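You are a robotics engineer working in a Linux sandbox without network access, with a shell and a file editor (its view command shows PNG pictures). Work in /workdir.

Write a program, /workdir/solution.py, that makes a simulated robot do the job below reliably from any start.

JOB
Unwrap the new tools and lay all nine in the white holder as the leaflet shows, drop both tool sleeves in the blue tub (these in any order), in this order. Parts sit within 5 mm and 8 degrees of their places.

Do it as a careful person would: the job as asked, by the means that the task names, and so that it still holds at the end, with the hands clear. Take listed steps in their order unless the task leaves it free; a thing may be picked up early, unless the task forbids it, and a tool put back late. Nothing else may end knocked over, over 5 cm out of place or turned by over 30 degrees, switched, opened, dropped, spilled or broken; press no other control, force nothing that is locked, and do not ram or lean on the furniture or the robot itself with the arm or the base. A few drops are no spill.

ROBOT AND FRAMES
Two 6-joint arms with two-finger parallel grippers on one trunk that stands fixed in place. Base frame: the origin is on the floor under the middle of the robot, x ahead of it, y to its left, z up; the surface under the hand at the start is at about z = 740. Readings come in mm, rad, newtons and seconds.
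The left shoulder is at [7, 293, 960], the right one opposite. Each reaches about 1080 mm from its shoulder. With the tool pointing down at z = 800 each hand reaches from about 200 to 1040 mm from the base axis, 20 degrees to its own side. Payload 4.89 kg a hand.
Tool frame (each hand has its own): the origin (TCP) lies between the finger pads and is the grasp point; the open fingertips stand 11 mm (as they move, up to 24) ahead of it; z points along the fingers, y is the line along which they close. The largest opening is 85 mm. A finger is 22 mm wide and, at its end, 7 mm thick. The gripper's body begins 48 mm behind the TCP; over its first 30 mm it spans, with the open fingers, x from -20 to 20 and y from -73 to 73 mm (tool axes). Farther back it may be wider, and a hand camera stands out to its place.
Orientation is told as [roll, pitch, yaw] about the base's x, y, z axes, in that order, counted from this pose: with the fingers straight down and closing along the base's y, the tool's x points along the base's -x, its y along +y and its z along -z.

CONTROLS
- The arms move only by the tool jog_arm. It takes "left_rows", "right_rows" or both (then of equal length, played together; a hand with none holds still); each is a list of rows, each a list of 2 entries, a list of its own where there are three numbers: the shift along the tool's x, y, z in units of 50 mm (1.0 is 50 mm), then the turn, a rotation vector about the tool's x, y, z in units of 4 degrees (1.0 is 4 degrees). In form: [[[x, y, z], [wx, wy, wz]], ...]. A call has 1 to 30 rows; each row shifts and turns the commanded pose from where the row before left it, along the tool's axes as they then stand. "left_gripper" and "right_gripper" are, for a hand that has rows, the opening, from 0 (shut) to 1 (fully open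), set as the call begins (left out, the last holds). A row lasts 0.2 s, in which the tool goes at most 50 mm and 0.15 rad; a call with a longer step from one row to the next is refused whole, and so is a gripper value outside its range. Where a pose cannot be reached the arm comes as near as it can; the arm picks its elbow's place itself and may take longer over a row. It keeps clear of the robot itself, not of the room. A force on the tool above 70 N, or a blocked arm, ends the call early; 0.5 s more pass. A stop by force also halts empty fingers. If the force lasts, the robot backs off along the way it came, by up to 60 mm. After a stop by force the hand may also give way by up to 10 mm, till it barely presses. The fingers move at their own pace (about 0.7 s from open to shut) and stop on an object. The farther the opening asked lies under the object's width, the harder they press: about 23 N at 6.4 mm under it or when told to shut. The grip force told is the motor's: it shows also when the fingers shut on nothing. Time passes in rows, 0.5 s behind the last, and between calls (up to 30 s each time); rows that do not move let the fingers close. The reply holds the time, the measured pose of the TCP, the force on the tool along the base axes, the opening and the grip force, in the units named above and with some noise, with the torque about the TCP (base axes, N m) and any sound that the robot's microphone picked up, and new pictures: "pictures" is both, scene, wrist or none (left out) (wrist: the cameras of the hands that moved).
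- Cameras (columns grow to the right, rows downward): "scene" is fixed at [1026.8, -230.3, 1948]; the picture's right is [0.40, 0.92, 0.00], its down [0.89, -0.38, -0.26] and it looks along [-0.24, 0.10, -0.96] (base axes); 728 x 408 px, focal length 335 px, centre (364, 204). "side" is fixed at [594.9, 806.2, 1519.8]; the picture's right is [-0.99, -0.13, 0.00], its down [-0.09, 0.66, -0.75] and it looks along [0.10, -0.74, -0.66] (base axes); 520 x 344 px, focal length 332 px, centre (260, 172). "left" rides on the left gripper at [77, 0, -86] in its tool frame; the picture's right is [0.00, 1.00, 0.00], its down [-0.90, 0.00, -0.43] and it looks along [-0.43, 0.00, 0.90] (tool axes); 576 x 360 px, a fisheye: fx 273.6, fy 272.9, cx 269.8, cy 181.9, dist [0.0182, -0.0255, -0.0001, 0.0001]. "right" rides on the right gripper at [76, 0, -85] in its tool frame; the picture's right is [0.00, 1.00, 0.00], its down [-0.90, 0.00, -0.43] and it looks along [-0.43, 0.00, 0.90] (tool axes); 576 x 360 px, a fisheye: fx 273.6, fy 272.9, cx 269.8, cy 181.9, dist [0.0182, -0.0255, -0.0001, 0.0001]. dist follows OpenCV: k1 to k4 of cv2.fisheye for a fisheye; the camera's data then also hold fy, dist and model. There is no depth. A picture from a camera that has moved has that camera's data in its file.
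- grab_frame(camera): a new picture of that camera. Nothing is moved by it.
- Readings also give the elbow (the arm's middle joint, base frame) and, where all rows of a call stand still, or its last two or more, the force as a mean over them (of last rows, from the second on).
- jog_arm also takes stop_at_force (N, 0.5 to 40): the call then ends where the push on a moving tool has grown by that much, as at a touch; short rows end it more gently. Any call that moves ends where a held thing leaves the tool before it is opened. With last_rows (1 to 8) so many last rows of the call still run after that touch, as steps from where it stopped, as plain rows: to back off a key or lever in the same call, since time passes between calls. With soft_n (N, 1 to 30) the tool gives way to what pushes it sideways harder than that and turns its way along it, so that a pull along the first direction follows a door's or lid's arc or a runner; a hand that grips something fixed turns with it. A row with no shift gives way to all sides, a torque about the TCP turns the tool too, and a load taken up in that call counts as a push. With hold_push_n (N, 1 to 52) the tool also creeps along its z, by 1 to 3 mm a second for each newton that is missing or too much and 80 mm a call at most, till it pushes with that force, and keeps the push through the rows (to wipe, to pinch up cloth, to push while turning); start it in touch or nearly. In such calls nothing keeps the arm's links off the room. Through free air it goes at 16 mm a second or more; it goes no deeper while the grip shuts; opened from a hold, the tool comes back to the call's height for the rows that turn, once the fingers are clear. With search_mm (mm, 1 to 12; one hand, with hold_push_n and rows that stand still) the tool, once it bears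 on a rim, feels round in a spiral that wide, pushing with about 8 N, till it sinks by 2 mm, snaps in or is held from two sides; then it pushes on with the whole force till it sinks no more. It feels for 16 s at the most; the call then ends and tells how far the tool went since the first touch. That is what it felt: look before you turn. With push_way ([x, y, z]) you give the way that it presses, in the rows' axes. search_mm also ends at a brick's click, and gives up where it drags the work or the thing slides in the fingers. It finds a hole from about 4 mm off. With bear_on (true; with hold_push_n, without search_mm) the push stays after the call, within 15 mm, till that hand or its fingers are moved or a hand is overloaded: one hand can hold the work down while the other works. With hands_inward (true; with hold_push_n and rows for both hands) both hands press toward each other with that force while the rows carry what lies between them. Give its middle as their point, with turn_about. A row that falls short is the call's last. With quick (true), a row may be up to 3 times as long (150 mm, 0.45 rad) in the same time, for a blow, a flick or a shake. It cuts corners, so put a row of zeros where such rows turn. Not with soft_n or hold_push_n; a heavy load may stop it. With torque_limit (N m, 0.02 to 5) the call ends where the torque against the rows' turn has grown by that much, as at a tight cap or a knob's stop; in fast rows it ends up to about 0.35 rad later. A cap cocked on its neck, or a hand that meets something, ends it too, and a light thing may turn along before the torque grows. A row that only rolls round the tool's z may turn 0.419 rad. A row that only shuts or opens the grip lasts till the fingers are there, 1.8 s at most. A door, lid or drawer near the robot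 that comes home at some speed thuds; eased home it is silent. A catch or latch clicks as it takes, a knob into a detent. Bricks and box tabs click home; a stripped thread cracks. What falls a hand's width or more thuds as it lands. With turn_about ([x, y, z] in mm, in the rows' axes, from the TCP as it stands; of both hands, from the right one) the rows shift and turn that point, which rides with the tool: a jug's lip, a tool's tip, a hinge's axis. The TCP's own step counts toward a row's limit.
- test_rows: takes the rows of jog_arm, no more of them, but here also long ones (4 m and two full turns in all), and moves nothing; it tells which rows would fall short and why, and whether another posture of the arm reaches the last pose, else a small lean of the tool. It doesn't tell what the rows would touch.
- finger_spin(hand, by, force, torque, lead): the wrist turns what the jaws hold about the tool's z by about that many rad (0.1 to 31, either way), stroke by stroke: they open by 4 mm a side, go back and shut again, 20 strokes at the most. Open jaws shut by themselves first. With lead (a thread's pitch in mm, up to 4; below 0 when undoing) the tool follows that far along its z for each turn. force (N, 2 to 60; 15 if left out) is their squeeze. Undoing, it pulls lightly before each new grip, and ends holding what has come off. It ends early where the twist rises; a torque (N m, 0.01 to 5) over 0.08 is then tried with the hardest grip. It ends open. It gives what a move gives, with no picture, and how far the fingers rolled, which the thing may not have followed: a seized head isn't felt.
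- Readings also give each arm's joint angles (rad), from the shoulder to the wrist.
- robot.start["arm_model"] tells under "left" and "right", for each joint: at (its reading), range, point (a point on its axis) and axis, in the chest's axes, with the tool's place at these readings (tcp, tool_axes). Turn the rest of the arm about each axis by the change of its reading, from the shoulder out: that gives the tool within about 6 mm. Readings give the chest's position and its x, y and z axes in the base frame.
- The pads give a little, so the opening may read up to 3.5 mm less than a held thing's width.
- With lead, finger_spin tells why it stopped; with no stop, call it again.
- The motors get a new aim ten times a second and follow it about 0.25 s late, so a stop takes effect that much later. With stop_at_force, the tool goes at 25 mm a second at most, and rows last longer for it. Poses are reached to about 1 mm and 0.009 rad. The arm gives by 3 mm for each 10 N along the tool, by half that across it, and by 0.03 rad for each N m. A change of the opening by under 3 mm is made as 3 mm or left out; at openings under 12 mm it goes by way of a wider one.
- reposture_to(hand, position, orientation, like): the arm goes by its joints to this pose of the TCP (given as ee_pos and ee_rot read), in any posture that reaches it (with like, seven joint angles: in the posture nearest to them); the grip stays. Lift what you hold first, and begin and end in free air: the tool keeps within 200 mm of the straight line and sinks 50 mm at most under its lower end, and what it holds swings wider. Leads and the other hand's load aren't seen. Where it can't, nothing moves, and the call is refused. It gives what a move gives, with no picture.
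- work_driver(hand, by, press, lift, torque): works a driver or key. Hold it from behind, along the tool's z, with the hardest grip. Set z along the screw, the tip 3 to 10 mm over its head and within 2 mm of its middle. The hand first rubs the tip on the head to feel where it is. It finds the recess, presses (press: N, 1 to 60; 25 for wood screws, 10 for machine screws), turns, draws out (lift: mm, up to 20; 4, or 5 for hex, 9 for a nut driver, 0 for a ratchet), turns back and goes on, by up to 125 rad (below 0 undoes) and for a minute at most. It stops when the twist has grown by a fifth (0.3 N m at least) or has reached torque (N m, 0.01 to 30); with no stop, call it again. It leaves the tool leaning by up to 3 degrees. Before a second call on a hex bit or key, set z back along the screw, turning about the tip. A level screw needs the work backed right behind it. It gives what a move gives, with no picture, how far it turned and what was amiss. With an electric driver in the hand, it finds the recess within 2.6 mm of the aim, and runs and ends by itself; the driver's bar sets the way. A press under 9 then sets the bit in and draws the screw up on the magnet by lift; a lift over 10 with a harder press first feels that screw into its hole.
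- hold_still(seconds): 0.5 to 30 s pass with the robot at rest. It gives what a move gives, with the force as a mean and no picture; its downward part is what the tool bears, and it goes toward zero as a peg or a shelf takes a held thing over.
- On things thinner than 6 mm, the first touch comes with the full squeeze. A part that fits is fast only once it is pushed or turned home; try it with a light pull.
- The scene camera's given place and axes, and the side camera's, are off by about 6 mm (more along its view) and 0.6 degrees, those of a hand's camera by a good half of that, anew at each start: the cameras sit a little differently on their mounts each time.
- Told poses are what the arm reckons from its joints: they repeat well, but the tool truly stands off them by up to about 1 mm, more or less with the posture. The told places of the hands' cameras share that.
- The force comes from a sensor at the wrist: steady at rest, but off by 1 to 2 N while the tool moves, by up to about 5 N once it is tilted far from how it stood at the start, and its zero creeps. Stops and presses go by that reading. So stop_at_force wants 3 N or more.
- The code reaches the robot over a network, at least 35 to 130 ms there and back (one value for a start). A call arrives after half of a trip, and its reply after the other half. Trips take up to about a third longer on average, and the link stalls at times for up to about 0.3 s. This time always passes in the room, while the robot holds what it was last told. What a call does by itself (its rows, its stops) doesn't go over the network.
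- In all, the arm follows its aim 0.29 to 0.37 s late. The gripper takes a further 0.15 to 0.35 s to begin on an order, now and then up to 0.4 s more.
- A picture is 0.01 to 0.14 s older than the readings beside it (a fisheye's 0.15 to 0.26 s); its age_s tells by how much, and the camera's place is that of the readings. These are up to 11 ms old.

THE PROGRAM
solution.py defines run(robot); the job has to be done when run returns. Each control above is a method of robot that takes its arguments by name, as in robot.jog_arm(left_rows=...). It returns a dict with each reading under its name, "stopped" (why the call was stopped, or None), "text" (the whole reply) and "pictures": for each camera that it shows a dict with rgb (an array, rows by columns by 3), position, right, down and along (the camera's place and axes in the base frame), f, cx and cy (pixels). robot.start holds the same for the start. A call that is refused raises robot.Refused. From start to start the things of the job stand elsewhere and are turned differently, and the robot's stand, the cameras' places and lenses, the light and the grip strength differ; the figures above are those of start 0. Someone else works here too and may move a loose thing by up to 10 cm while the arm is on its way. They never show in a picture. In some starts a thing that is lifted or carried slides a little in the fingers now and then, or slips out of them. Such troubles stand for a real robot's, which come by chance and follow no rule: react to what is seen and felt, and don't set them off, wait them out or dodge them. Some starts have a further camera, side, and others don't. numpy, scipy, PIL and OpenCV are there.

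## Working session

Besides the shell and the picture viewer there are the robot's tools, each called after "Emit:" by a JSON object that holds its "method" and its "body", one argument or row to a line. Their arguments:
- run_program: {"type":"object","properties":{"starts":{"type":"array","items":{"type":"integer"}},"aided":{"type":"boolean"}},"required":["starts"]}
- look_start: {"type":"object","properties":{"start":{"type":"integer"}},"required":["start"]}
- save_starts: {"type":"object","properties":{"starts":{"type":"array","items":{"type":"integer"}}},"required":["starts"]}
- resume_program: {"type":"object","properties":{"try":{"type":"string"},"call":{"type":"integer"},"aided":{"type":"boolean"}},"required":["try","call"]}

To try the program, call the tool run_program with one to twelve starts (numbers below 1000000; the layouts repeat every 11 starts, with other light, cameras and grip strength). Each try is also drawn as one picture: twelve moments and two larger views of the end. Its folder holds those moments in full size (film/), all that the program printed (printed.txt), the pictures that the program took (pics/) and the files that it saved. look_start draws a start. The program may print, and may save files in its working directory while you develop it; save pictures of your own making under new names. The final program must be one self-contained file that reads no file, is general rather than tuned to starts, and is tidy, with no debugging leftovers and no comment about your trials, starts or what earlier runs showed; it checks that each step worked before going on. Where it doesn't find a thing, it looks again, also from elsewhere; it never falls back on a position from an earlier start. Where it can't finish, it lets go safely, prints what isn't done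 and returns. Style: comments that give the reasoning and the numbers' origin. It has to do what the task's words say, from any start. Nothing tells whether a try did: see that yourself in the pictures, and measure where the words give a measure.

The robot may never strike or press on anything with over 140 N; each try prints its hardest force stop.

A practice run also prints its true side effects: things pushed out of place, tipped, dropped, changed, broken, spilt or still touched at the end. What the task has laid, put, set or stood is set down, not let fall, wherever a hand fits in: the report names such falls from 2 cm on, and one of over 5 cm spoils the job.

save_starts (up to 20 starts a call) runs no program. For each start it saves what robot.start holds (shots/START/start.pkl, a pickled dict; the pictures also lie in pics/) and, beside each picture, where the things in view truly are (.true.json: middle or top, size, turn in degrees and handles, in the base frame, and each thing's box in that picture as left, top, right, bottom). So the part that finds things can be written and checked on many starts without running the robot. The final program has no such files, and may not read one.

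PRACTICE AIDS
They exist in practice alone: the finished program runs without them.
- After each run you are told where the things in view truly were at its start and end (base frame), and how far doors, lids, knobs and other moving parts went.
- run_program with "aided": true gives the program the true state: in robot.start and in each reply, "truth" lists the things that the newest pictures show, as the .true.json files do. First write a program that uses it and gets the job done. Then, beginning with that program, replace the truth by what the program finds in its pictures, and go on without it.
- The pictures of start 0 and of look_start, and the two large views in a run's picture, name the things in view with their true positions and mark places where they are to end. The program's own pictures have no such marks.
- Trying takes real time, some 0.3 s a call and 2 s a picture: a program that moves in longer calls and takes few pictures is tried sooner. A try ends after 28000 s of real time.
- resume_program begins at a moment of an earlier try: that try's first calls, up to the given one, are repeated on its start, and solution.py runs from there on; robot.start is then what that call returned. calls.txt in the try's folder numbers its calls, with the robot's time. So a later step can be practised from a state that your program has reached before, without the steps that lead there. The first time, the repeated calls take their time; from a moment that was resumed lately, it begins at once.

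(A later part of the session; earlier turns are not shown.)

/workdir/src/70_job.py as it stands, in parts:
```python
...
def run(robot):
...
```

Emit:
{"method": "run_program", "body": {
  "starts": [0,3,9],
  "aided": true
}}

```text
start 0: the program ran to its end; ended at 3766 s after 2711 calls; force stops 0; side effects: none; picture: runs/013_start0/film.png
truly, at the start (base frame, mm): blue-handled pot brush middle [620.0, 331.0, 754.0], turned 87.0 degrees; green-handled pot brush middle [740.0, 350.0, 754.0], turned 90.0 degrees; orange-handled pot brush middle [881.0, 369.0, 754.0], turned 84.0 degrees; gravy ladle middle [613.0, -492.0, 746.0], turned 90.0 degrees; cream basting brush middle [709.0, -440.0, 746.0], turned 89.0 degrees; red basting brush middle [785.0, -510.0, 746.0], turned 84.0 degrees; teal vegetable brush middle [941.0, -345.0, 752.0], turned 175.0 degrees; teal vegetable brush middle [895.0, -474.0, 752.0], turned -117.0 degrees; teal vegetable brush middle [1063.0, -536.0, 752.0], turned 40.0 degrees; tool sleeve middle [613.0, -505.0, 746.0]; blue tub middle [1054.0, -187.0, 777.0], turned -163.0 degrees; tool sleeve middle [713.0, -474.0, 746.0]
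truly, at the end (base frame, mm): blue-handled pot brush middle [707.0, 66.0, 766.0], turned 0.0 degrees; green-handled pot brush middle [707.0, -30.0, 766.0], turned 0.0 degrees; orange-handled pot brush middle [706.0, 161.0, 766.0], turned 0.0 degrees; gravy ladle middle [613.0, -492.0, 746.0], turned 90.0 degrees; cream basting brush middle [731.0, -244.0, 763.0], turned 0.0 degrees; red basting brush middle [731.0, -184.0, 763.0], turned 0.0 degrees; teal vegetable brush middle [706.0, -307.0, 762.0], turned -179.0 degrees; teal vegetable brush middle [795.0, -308.0, 762.0], turned -178.0 degrees; teal vegetable brush middle [615.0, -309.0, 762.0], turned -2.0 degrees; tool sleeve middle [613.0, -505.0, 746.0]; blue tub middle [1059.0, -178.0, 777.0], turned -164.0 degrees; tool sleeve middle [687.0, -791.0, 751.0]
 the fingers met something beside the ladle
Trying again: the fingers met something beside the ladle
Trying again: the fingers met something beside the ladle
Trying again: the ladle is not to be found
Trying again: the fingers met something beside the ladle
Trying again: the fingers closed to 0 mm at the ladle
Trying again: the fingers met something beside the ladle
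Trying again: the fingers met something beside the vegetable brush 2
Trying again: the fingers met something beside the vegetable brush 2
Trying again: the fingers met something beside the vegetable brush 2
Trying again: the fingers met something beside the vegetable brush 2
Trying again: the fingers met something beside the vegetable brush 2
Trying again: the fingers met something beside the vegetable brush 2
Trying again: the fingers met something beside the vegetable brush 2
Trying again: the fingers met something beside the vegetable brush 2
Trying again: the fingers met something beside the vegetable brush 2
Trying again: the fingers met something beside the ladle
Trying again: the ladle is not to be found
Trying again: the ladle is not to be found
Trying again: the ladle is not to be found
Trying again: the ladle is not to be found
Trying again: the ladle is not to be found
Trying again: the ladle is not to be found
Trying again: the ladle is not to be found
Trying again: the ladle is not to be found
Trying again: the fingers met something beside the vegetable brush 2
Trying again: the fingers met something beside the vegetable brush 2
Trying again: the fingers met something beside the vegetable brush 2
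Trying again: the fingers met something beside the vegetable brush 2
Trying again: the fingers met something beside the vegetable brush 2
Trying again: the fingers met something beside the vegetable brush 2
Trying again: the fingers met something beside the vegetable brush 2
Trying again: the tub is not to be found
Trying again: the tub is not to be found
Trying again: the tub is not to be found
Trying again: the tub is not to be found
Trying again: the tub is not to be found
Trying again: the tub is not to be found
Trying again: the tub is not to be found
Trying again: the tub is not to be found
Trying again: the tub is not to be found
Trying again: the tub is not to be found
Trying again: the tub is not to be found
Trying again: the tub is not to be found
Not done: laying the ladle, laying the cream basting brush, dropping the long sleeve in the tub, dropping the short sleeve in the tub

start 3: the program ran to its end; ended at 2457 s after 1828 calls; force stops 0; side effects: none; picture: runs/013_start3/film.png
truly, at the start (base frame, mm): blue-handled pot brush middle [673.0, 591.0, 754.0], turned 88.0 degrees; green-handled pot brush middle [786.0, 546.0, 754.0], turned 84.0 degrees; orange-handled pot brush middle [917.0, 496.0, 754.0], turned 85.0 degrees; cream basting brush middle [902.0, -433.0, 746.0], turned 8.0 degrees; red basting brush middle [827.0, -249.0, 746.0], turned 87.0 degrees; teal vegetable brush middle [930.0, -197.0, 752.0], turned -174.0 degrees; teal vegetable brush middle [1024.0, -260.0, 752.0], turned 102.0 degrees; teal vegetable brush middle [1056.0, -389.0, 752.0], turned -134.0 degrees; tool sleeve middle [663.0, -305.0, 746.0]; blue tub middle [1039.0, -9.0, 777.0], turned -100.0 degrees; tool sleeve middle [763.0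, -275.0, 745.0]
truly, at the end (base frame, mm): blue-handled pot brush middle [756.0, 266.0, 766.0], turned 0.0 degrees; green-handled pot brush middle [756.0, 169.0, 766.0], turned 0.0 degrees; orange-handled pot brush middle [756.0, 361.0, 766.0], turned 0.0 degrees; gravy ladle middle [669.0, -311.0, 746.0], turned 89.0 degrees; cream basting brush middle [783.0, -44.0, 763.0], turned 1.0 degrees; red basting brush middle [781.0, 17.0, 763.0], turned 0.0 degrees; teal vegetable brush middle [843.0, -109.0, 762.0], turned 180.0 degrees; teal vegetable brush middle [754.0, -108.0, 762.0], turned 178.0 degrees; teal vegetable brush middle [665.0, -108.0, 762.0], turned 180.0 degrees; tool sleeve middle [1038.0, 0.0, 754.0]; blue tub middle [1039.0, -9.0, 777.0], turned -100.0 degrees; tool sleeve middle [1031.0, 2.0, 777.0]
Trying again: the fingers closed to 16 mm at the ladle
Trying again: the fingers closed to 16 mm at the ladle
Trying again: the fingers closed to 16 mm at the ladle
Trying again: the fingers closed to 16 mm at the ladle
Trying again: the fingers closed to 16 mm at the ladle
Trying again: the fingers closed to 16 mm at the ladle
Trying again: the fingers closed to 16 mm at the ladle
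Trying again: the fingers closed to 16 mm at the ladle
Trying again: the fingers closed to 16 mm at the ladle
Trying again: the fingers met something beside the vegetable brush 3
Trying again: the fingers closed to 16 mm at the ladle
Trying again: the fingers closed to 16 mm at the ladle
Trying again: the fingers closed to 16 mm at the ladle
Trying again: the fingers closed to 16 mm at the ladle
Trying again: the fingers closed to 16 mm at the ladle
Trying again: the fingers closed to 16 mm at the ladle
Trying again: the fingers closed to 16 mm at the ladle
Trying again: the fingers closed to 16 mm at the ladle
Trying again: the fingers closed to 16 mm at the ladle
Not done: laying the ladle

start 9: the program ran to its end; ended at 4691 s after 3360 calls; force stops 0; side effects: none; picture: runs/013_start9/film.png
truly, at the start (base frame, mm): blue-handled pot brush middle [555.0, 376.0, 754.0], turned 86.0 degrees; green-handled pot brush middle [690.0, 386.0, 754.0], turned 89.0 degrees; orange-handled pot brush middle [811.0, 381.0, 754.0], turned 90.0 degrees; gravy ladle middle [563.0, -442.0, 746.0], turned 90.0 degrees; cream basting brush middle [667.0, -422.0, 746.0], turned 84.0 degrees; red basting brush middle [702.0, -564.0, 746.0], turned -11.0 degrees; teal vegetable brush middle [764.0, -403.0, 752.0], turned 160.0 degrees; teal vegetable brush middle [888.0, -445.0, 752.0], turned -134.0 degrees; teal vegetable brush middle [878.0, -544.0, 752.0], turned 171.0 degrees; tool sleeve middle [563.0, -455.0, 746.0]; blue tub middle [1012.0, -184.0, 777.0], turned 51.0 degrees; tool sleeve middle [665.0, -427.0, 746.0]
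truly, at the end (base frame, mm): blue-handled pot brush middle [657.0, 116.0, 766.0], turned 0.0 degrees; green-handled pot brush middle [657.0, 19.0, 766.0], turned 1.0 degrees; orange-handled pot brush middle [656.0, 212.0, 766.0], turned 0.0 degrees; cream basting brush middle [692.0, -509.0, 746.0], turned -75.0 degrees; red basting brush middle [680.0, -133.0, 763.0], turned 0.0 degrees; teal vegetable brush middle [744.0, -259.0, 762.0], turned -178.0 degrees; teal vegetable brush middle [654.0, -257.0, 762.0], turned -179.0 degrees; teal vegetable brush middle [567.0, -257.0, 762.0], turned 178.0 degrees; tool sleeve middle [573.0, -454.0, 748.0]; blue tub middle [948.0, -147.0, 777.0], turned 49.0 degrees; tool sleeve middle [683.0, -472.0, 756.0]
side the ladle
Trying again: the fingers met something beside the ladle
Trying again: the fingers met something beside the ladle
Trying again: the fingers met something beside the ladle
Trying again: the fingers closed to 0 mm at the ladle
Trying again: the fingers met something beside the ladle
Trying again: the fingers met something beside the ladle
Trying again: the fingers met something beside the ladle
Trying again: the fingers met something beside the ladle
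Trying again: the fingers met something beside the red basting brush
Trying again: the fingers met something beside the red basting brush
Trying again: the cream basting brush is not to be found
Trying again: the cream basting brush is not to be found
Trying again: the cream basting brush is not to be found
Trying again: the cream basting brush is not to be found
Trying again: the cream basting brush is not to be found
Trying again: the cream basting brush is not to be found
Trying again: the cream basting brush is not to be found
Trying again: the cream basting brush is not to be found
Trying again: the cream basting brush is not to be found
Trying again: the fingers closed to 0 mm at the ladle
Trying again: the ladle is not to be found
Trying again: the ladle is not to be found
Trying again: the ladle is not to be found
Trying again: the ladle is not to be found
Trying again: the ladle is not to be found
Trying again: the ladle is not to be found
Trying again: the ladle is not to be found
Trying again: the ladle is not to be found
Trying again: the cream basting brush is not to be found
Trying again: the cream basting brush is not to be found
Trying again: the cream basting brush is not to be found
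Trying again: the cream basting brush is not to be found
Trying again: the cream basting brush is not to be found
Trying again: the cream basting brush is not to be found
Trying again: the cream basting brush is not to be found
Trying again: the cream basting brush is not to be found
Trying again: the cream basting brush is not to be found
Trying again: the fingers closed to 16 mm on the sleeve
Trying again: the fingers closed to 16 mm on the sleeve
Trying again: the fingers closed to 16 mm on the sleeve
Trying again: the fingers closed to 16 mm on the sleeve
Trying again: the fingers closed to 16 mm on the sleeve
Trying again: the fingers closed to 16 mm on the sleeve
Not done: dropping the short sleeve in the tub, laying the ladle, laying the cream basting brush, dropping the long sleeve in the tub
```

```bash
cd /workdir
ls -la runs/013_start0 | head -20; head -90 runs/013_start0/log.txt | cut -c1-230
```

```text
total 242176
drwxr-xr-x  4 agent agent      4096 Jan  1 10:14 .
drwxr-xr-x 44 agent agent      4096 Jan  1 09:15 ..
-rw-r--r--  1 agent agent     62090 Jan  1  1970 calls.txt
-rw-r--r--  1 agent agent 246003739 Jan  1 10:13 data.pkl
drwxr-xr-x  2 agent agent      4096 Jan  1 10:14 film
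-rw-r--r--  1 agent agent   1496632 Jan  1  1970 film.png
-rw-r--r--  1 agent agent    256727 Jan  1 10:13 log.txt
drwxr-xr-x  2 agent agent     57344 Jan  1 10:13 pics
-rw-r--r--  1 agent agent      2624 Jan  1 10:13 printed.txt
-rw-r--r--  1 agent agent     72188 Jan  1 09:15 solution.py
   0.0     0 c0    view v0 left [555.8, 65.7, 1086.4, 0.0, 0.0, -0.2]
   0.0     0 c0    view v1 right [594.0, -463.0, 1086.2, 0.1, -0.1, 0.0]
   0.0     0 c0    < search_holder ([710.0, -66.0, 750.0, 0.0, 0.0, 0.0],0.68)
   0.0     0 c0    > calibrate left 0
   4.8     4 c4     view v2 left [789.7, 63.4, 979.7, 0.0, 0.0, -0.2]
   7.7     7 c7     view v3 left [800.8, 64.6, 840.2, 0.0, 0.0, -0.2]
  10.3    10 c10    view v4 left [720.0, 63.8, 850.4, 0.0, 0.0, 0.3]
  14.9    13 c13    view v5 left [749.4, 103.9, 859.2, 0.1, 0.1, 90.0]
  21.9    18 c16    view v6 left [750.5, 23.0, 969.0, 0.3, 0.0, -89.8]
  24.6    20 c19    view v7 left [749.0, 24.5, 860.8, -0.2, 0.2, -89.8]
  28.4    23 c22    view v8 left [710.2, 64.0, 879.3, 0.1, 0.1, -150.3]
  28.4    24 c22    < fit_holder ([704.6, -63.0, 750.0, 0.0, 0.0, -0.0],[0.1, 1.1, -3.4, 0.3, 0.1, 0.3],784)
  36.6    29 c24    feel [699.6, 17.0, 759.9, 0.0, 0.0, -0.0] at [699.8, 17.0, 774.0, 0.0, 0.3, 0.0] left 14.10
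  38.0    30 c25    < fit_holder ([704.6, -62.9, 749.1, 0.0, 0.0, -0.0],[0.2, 0.7, -2.5, 0.3, 0.1, 0.4],785)
  38.0    30 c25    < plate_colour [1.0, 1.0, 1.0]
  38.0    30 c25   < calibrate True
  38.0    30 c25   > calibrate right 0
  47.1    36 c29    view v9 right [789.7, -206.4, 979.0, -0.1, 0.2, 0.0]
  49.9    39 c32    view v10 right [800.0, -205.5, 840.6, 0.1, -0.2, 0.0]
  52.7    41 c35    view v11 right [720.4, -206.8, 849.9, -0.1, 0.3, 0.0]
  57.3    44 c38    view v12 right [750.3, -245.7, 859.4, 0.1, 0.1, -89.8]
  64.2    49 c41    view v13 right [749.8, -165.4, 970.5, -0.1, 0.1, 89.8]
  66.8    51 c44    view v14 right [750.1, -166.1, 860.8, -0.1, 0.1, 89.8]
  70.7    55 c47    view v15 right [710.1, -206.4, 879.3, -0.1, -0.3, 150.2]
  70.7    55 c47    < fit_holder ([706.7, -64.2, 750.0, 0.0, 0.0, -0.3],[-0.1, -0.3, -10.7, 0.0, -0.1, -0.2],708)
  78.6    61 c49    feel [716.0, -214.2, 759.9, 0.0, 0.0, -0.3] at [716.0, -214.4, 774.5, -0.1, 0.0, -0.1] left 14.60
  80.0    62 c50    < fit_holder ([706.7, -64.2, 749.6, 0.0, 0.0, -0.2],[-0.1, -0.5, -10.3, 0.0, -0.1, -0.2],716)
  80.0    62 c50    < plate_colour [1.0, 1.0, 1.0]
  80.0    62 c50   < calibrate True
  80.0    62 c50   > survey right (long sleeve,short sleeve,tub,ladle,red basting brush,cream basting brush,vegetable brush 1,vegetable brush 2,vegetable brush 3) 0
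  84.2    65 c53    view v16 right [693.6, -514.1, 979.5, 0.0, -0.1, -0.3]
  87.3    68 c56    view v17 right [875.1, -515.5, 979.7, 0.1, -0.1, -0.3]
  91.9    72 c59    view v18 right [904.2, -585.4, 979.9, -0.1, 0.2, 89.5]
  95.0    74 c62    view v19 right [904.8, -395.2, 979.9, 0.2, -0.2, 90.0]
  98.2    77 c65    view v20 right [896.0, -184.5, 979.0, 0.2, 0.0, 89.9]
  98.2    78 c65     search [(0.84, 615, -504, 90), (0.63, 713, -506, 90), (0.54, 590, -128, 85), (0.53, 818, -149, 265)]
  98.2    78 c65     measure long sleeve [614.9, -503.8, 745.6, 0.0, 0.0, 90.0] -> ([613.5, -507.4, 742.7, -0.1, -0.1, 90.4],0.78) ERR [-2.4, -0.5, -3.3, -0.1, 0.0]
  98.2    79 c65     measure long sleeve [712.9, -506.3, 745.6, 0.0, 0.0, 90.0] -> ([707.8, -507.4, 745.5, 0.0, 0.1, 91.9],0.26) ERR [-33.2, 6.4, -0.5, 0.1, 0.0]
  98.2    79 c65     measure long sleeve [590.4, -127.7, 745.6, 0.0, 0.0, 85.0] -> ([594.5, -153.4, 745.6, 0.0, 0.0, 84.9],0.35) ERR [308.8, 146.5, -0.4, 0.0, 0.0]
  98.2    79 c65    spot long sleeve [613.5, -507.4, 742.7, -0.1, -0.1, 90.4] ERR [-2.4, -0.5, -3.3, -0.1, 0.0]
  98.2    79 c65     search [(0.96, 713, -476, 90), (0.68, 617, -544, 90), (0.57, 591, -94, 85), (0.56, 615, -470, 90)]
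  98.2    79 c65     measure short sleeve [713.0, -476.3, 745.6, 0.0, 0.0, 90.0] -> ([713.1, -476.6, 745.5, 0.1, -0.2, 90.3],0.93) ERR [-2.6, -0.1, -0.5, -0.2, 0.0]
  98.2    80 c65     measure short sleeve [590.6, -93.7, 745.6, 0.0, 0.0, 85.0] -> ([589.3, -103.9, 745.6, -0.0, 0.0, 83.5],0.29) ERR [353.8, 164.5, -0.4, 0.0, 0.0]
  98.2    80 c65     measure short sleeve [822.6, -92.7, 745.6, 0.0, 0.0, 100.0] -> ([821.1, -99.8, 745.7, -0.0, -0.0, 96.1],0.32) ERR [360.6, -147.2, -0.3, -0.0, 0.0]
  98.2    80 c65    spot short sleeve [713.1, -476.6, 745.5, 0.1, -0.2, 90.3] ERR [-2.6, -0.1, -0.5, -0.2, 0.0]
  98.2    80 c65     search [(0.47, 1132, -140, 90), (0.42, 986, -209, 95)]
  98.2    80 c65     measure tub [1132.4, -140.0, 777.1, 0.0, 0.0, 90.0] -> ([1102.7, -108.3, 777.1, -0.0, -0.0, 107.2],0.26) ERR [-69.6, -61.0, 0.1, -0.0, -89.8]
  98.2    81 c65     measure tub [986.1, -209.4, 777.1, 0.0, 0.0, 95.0] -> ([984.4, -182.2, 777.2, 0.1, 0.0, 106.3],0.17) ERR [65.2, -24.9, 0.2, 0.0, 89.3]
  98.2    81 c65    spot tub None 
  98.2    82 c65     search [(0.43, 690, -278, 0), (0.43, 1012, -673, 180), (0.39, 946, -673, 180), (0.39, 666, -338, 180)]
  98.2    82 c65     measure ladle [689.8, -278.2, 745.6, 0.0, -13.0, 0.0] -> ([697.3, -291.0, 757.6, -38.3, -6.7, 4.6],0.54) ERR [201.0, -84.3, 11.6, 6.3, -85.4]
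  98.2    82 c65     measure ladle [1012.2, -673.5, 745.6, 0.0, -13.0, 180.0] -> ([1014.2, -670.9, 745.6, -0.0, -13.0, 181.0],0.33) ERR [-178.9, -401.2, -0.4, 0.0, 91.0]
  98.2    83 c65     measure ladle [946.2, -673.2, 745.6, 0.0, -13.0, 180.0] -> ([941.2, -674.5, 745.6, 0.0, -13.0, 176.4],0.33) ERR [-182.5, -328.2, -0.4, 0.0, 86.4]
  98.2    83 c65    spot ladle [697.3, -291.0, 757.6, -38.3, -6.7, 4.6] ERR [201.0, -84.3, 11.6, 6.3, -85.4]
  98.2    85 c65     search [(0.85, 785, -513, 85), (0.21, 780, -607, 270)]
  98.2    85 c65     measure red basting brush [784.8, -512.5, 745.6, 0.0, 0.0, 85.0] -> ([786.2, -510.0, 747.0, -0.0, 0.0, 84.1],0.92) ERR [0.1, -1.2, 1.0, 0.0, 0.1]
  98.2    85 c65     measure red basting brush [780.4, -606.5, 745.6, 0.0, 0.0, 270.0] -> ([776.9, -599.6, 745.7, 0.0, 0.1, 264.3],0.32) ERR [-89.9, -1.3, -0.3, 0.1, -179.7]
  98.2    85 c65    spot red basting brush [786.2, -510.0, 747.0, -0.0, 0.0, 84.1] ERR [0.1, -1.2, 1.0, 0.0, 0.1]
  98.2    86 c65     search [(0.24, 528, -605, 270)]
  98.2    86 c65     measure cream basting brush [528.4, -605.5, 745.6, 0.0, 0.0, 270.0] -> ([520.4, -604.5, 745.6, 0.0, 0.0, 271.9],0.19) ERR [-167.8, 185.7, -0.4, 0.0, -177.1]
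  98.2    86 c65    spot cream basting brush None 
  98.2    87 c65     search [(0.79, 897, -475, 65), (0.72, 944, -345, 175), (0.63, 1065, -538, 35)]
  98.2    87 c65     measure vegetable brush 1 [897.0, -475.0, 751.6, 0.0, 0.0, 65.0] -> ([897.0, -474.8, 751.7, 0.0, 0.0, 63.9],0.85) ERR [-0.2, 2.1, -0.3, 0.0, 0.9]
  98.2    87 c65     measure vegetable brush 1 [943.5, -345.2, 751.6, 0.0, 0.0, 175.0] -> ([943.7, -345.6, 751.7, -0.0, -0.0, 172.7],0.85) ERR [-2.7, 0.3, -0.3, -0.0, -2.3]
  98.2    87 c65     measure vegetable brush 1 [1064.7, -537.7, 751.6, 0.0, 0.0, 35.0] -> ([1065.6, -537.5, 751.6, -0.0, 0.0, 39.2],0.87) ERR [1.1, -2.8, -0.4, 0.0, -0.8]
  98.2    87 c65    spot vegetable brush 1 [897.0, -474.8, 751.7, 0.0, 0.0, 63.9] ERR [-0.2, 2.1, -0.3, 0.0, 0.9]
  98.2    88 c65     search [(0.79, 897, -475, 65), (0.72, 944, -345, 175), (0.63, 1065, -538, 35)]
  98.2    88 c65     measure vegetable brush 2 [943.5, -345.2, 751.6, 0.0, 0.0, 175.0] -> ([943.7, -345.6, 751.7, -0.0, -0.0, 172.7],0.85) ERR [-2.7, 0.3, -0.3, -0.0, -2.3]
  98.2    88 c65     measure vegetable brush 2 [1064.7, -537.7, 751.6, 0.0, 0.0, 35.0] -> ([1065.6, -537.5, 751.6, -0.0, 0.0, 39.2],0.87) ERR [1.1, -2.8, -0.4, 0.0, -0.8]
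  98.2    88 c65    spot vegetable brush 2 [943.7, -345.6, 751.7, -0.0, -0.0, 172.7] ERR [-2.7, 0.3, -0.3, -0.0, -2.3]
  98.2    89 c65     search [(0.79, 897, -475, 65), (0.72, 944, -345, 175), (0.63, 1065, -538, 35)]
  98.2    89 c65     measure vegetable brush 3 [1064.7, -537.7, 751.6, 0.0, 0.0, 35.0] -> ([1065.6, -537.5, 751.6, -0.0, 0.0, 39.2],0.87) ERR [1.1, -2.8, -0.4, 0.0, -0.8]
  98.2    89 c65    spot vegetable brush 3 [1065.6, -537.5, 751.6, -0.0, 0.0, 39.2] ERR [1.1, -2.8, -0.4, 0.0, -0.8]
  98.2    89 c65   > unwrap long sleeve 0
  98.2    89 c65   < unwrap True
  98.2    89 c65   > unwrap short sleeve 0
  98.2    89 c65    > inspect right short sleeve
 111.3    97 c68     view v21 right [712.2, -476.6, 866.2, -0.4, 0.1, 90.0]
 111.3    97 c68      search [(0.96, 714, -474, 90), (0.69, 616, -539, 90), (0.66, 757, -304, 185), (0.63, 655, -303, 355)]
 111.3    97 c68      measure short sleeve [714.1, -473.6, 745.6, 0.0, 0.0, 90.0] -> ([714.2, -477.8, 745.7, -0.0, -0.0, 90.0],0.87) ERR [-3.8, -1.2, -0.3, -0.0, 0.0]
 111.3    97 c68      measure short sleeve [756.8, -303.8, 745.6, 0.0, 0.0, 185.0] -> ([755.5, -305.5, 745.6, -0.0, 0.0, 183.1],0.58) ERR [-51.6, -165.9, -0.4, 0.0, 0.0]
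 111.3    97 c68      measure short sleeve [654.8, -303.4, 745.6, 0.0, 0.0, 355.0] -> ([652.1, -305.5, 745.6, -0.0, 0.0, 356.7],0.59) ERR [-70.5, 164.7, -0.4, 0.0, 0.0]
 111.3    97 c68      measure short sleeve [713.1, -476.6, 745.5, 0.1, -0.2, 90.3] -> ([714.2, -477.8, 745.7, -0.0, -0.0, 90.0],0.88) ERR [-3.8, -1.2, -0.3, -0.0, 0.0]
 111.3    97 c68     spot short sleeve [714.2, -477.8, 745.7, -0.0, -0.0, 90.0] ERR [-3.8, -1.2, -0.3, -0.0, 0.0]
 111.3    97 c68    < inspect ([714.2, -477.8, 745.7, -0.0, -0.0, 90.0],v21)
 114.7   100 c71    view v22 right [714.5, -363.7, 855.1, 0.1, -0.2, 89.9]
 114.7   100 c71    < snag_side 0
 118.1   103 c74    view v23 right [714.5, -521.8, 856.2, 0.2, 0.2, 89.9]
 118.1   103 c74    < find_tip [714.8, -560.8, 743.6, 0.0, 0.0, 90.0]
 124.2   106 c75    > pinch right [714.8, -560.8, 743.6, 0.0, 0.0, 90.0] 40
```

```bash
cd /workdir && ls src tmp runs && wc -l src/* && cat mk.sh
```

```text
runs:
002_start1
003_start0
004_start0
005_start0
005_start3
005_start5
005_start8
006_start0
006_start5
006_start8
007_start1
007_start3
007_start8
008_start0
008_start1
008_start3
008_start6
008_start7
008_start9
010_start20
010_start31
010_start42
010_start53
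010_start64
010_start9
011_start20
011_start31
011_start42
011_start53
011_start64
011_start75
011_start9
012_start20
012_start31
012_start42
012_start53
012_start64
012_start75
012_start9
013_start0
013_start3
013_start9

src:
10_core.py
20_view.py
30_holder.py
40_parts.py
45_sleeves.py
50_arm.py
60_plan.py
70_job.py
debug.py

tmp:
a.png
b.png
c.png
cal.pkl
cal.py
geo.py
grid.py
lay.py
m0.png
m1.png
mont.py
off.py
prep.pkl
prep.py
show.py
t_fit.py
t_l.py
t_plan.py
t_s.py
t_v.py
t_v2.py
v1.py
v2.py
  115 src/10_core.py
  115 src/20_view.py
  125 src/30_holder.py
  243 src/40_parts.py
   63 src/45_sleeves.py
  133 src/50_arm.py
  127 src/60_plan.py
  442 src/70_job.py
   77 src/debug.py
 1440 total
#!/bin/bash
cd /workdir; cat src/[0-9]*.py > solution.py
[ "$1" = final ] || cat src/debug.py >> solution.py
[ -n "$2" ] && cat "$2" >> solution.py
python3 -m py_compile solution.py && python3 -m pyflakes solution.py 2>/dev/null; rm -rf __pycache__; wc -l solution.py
```

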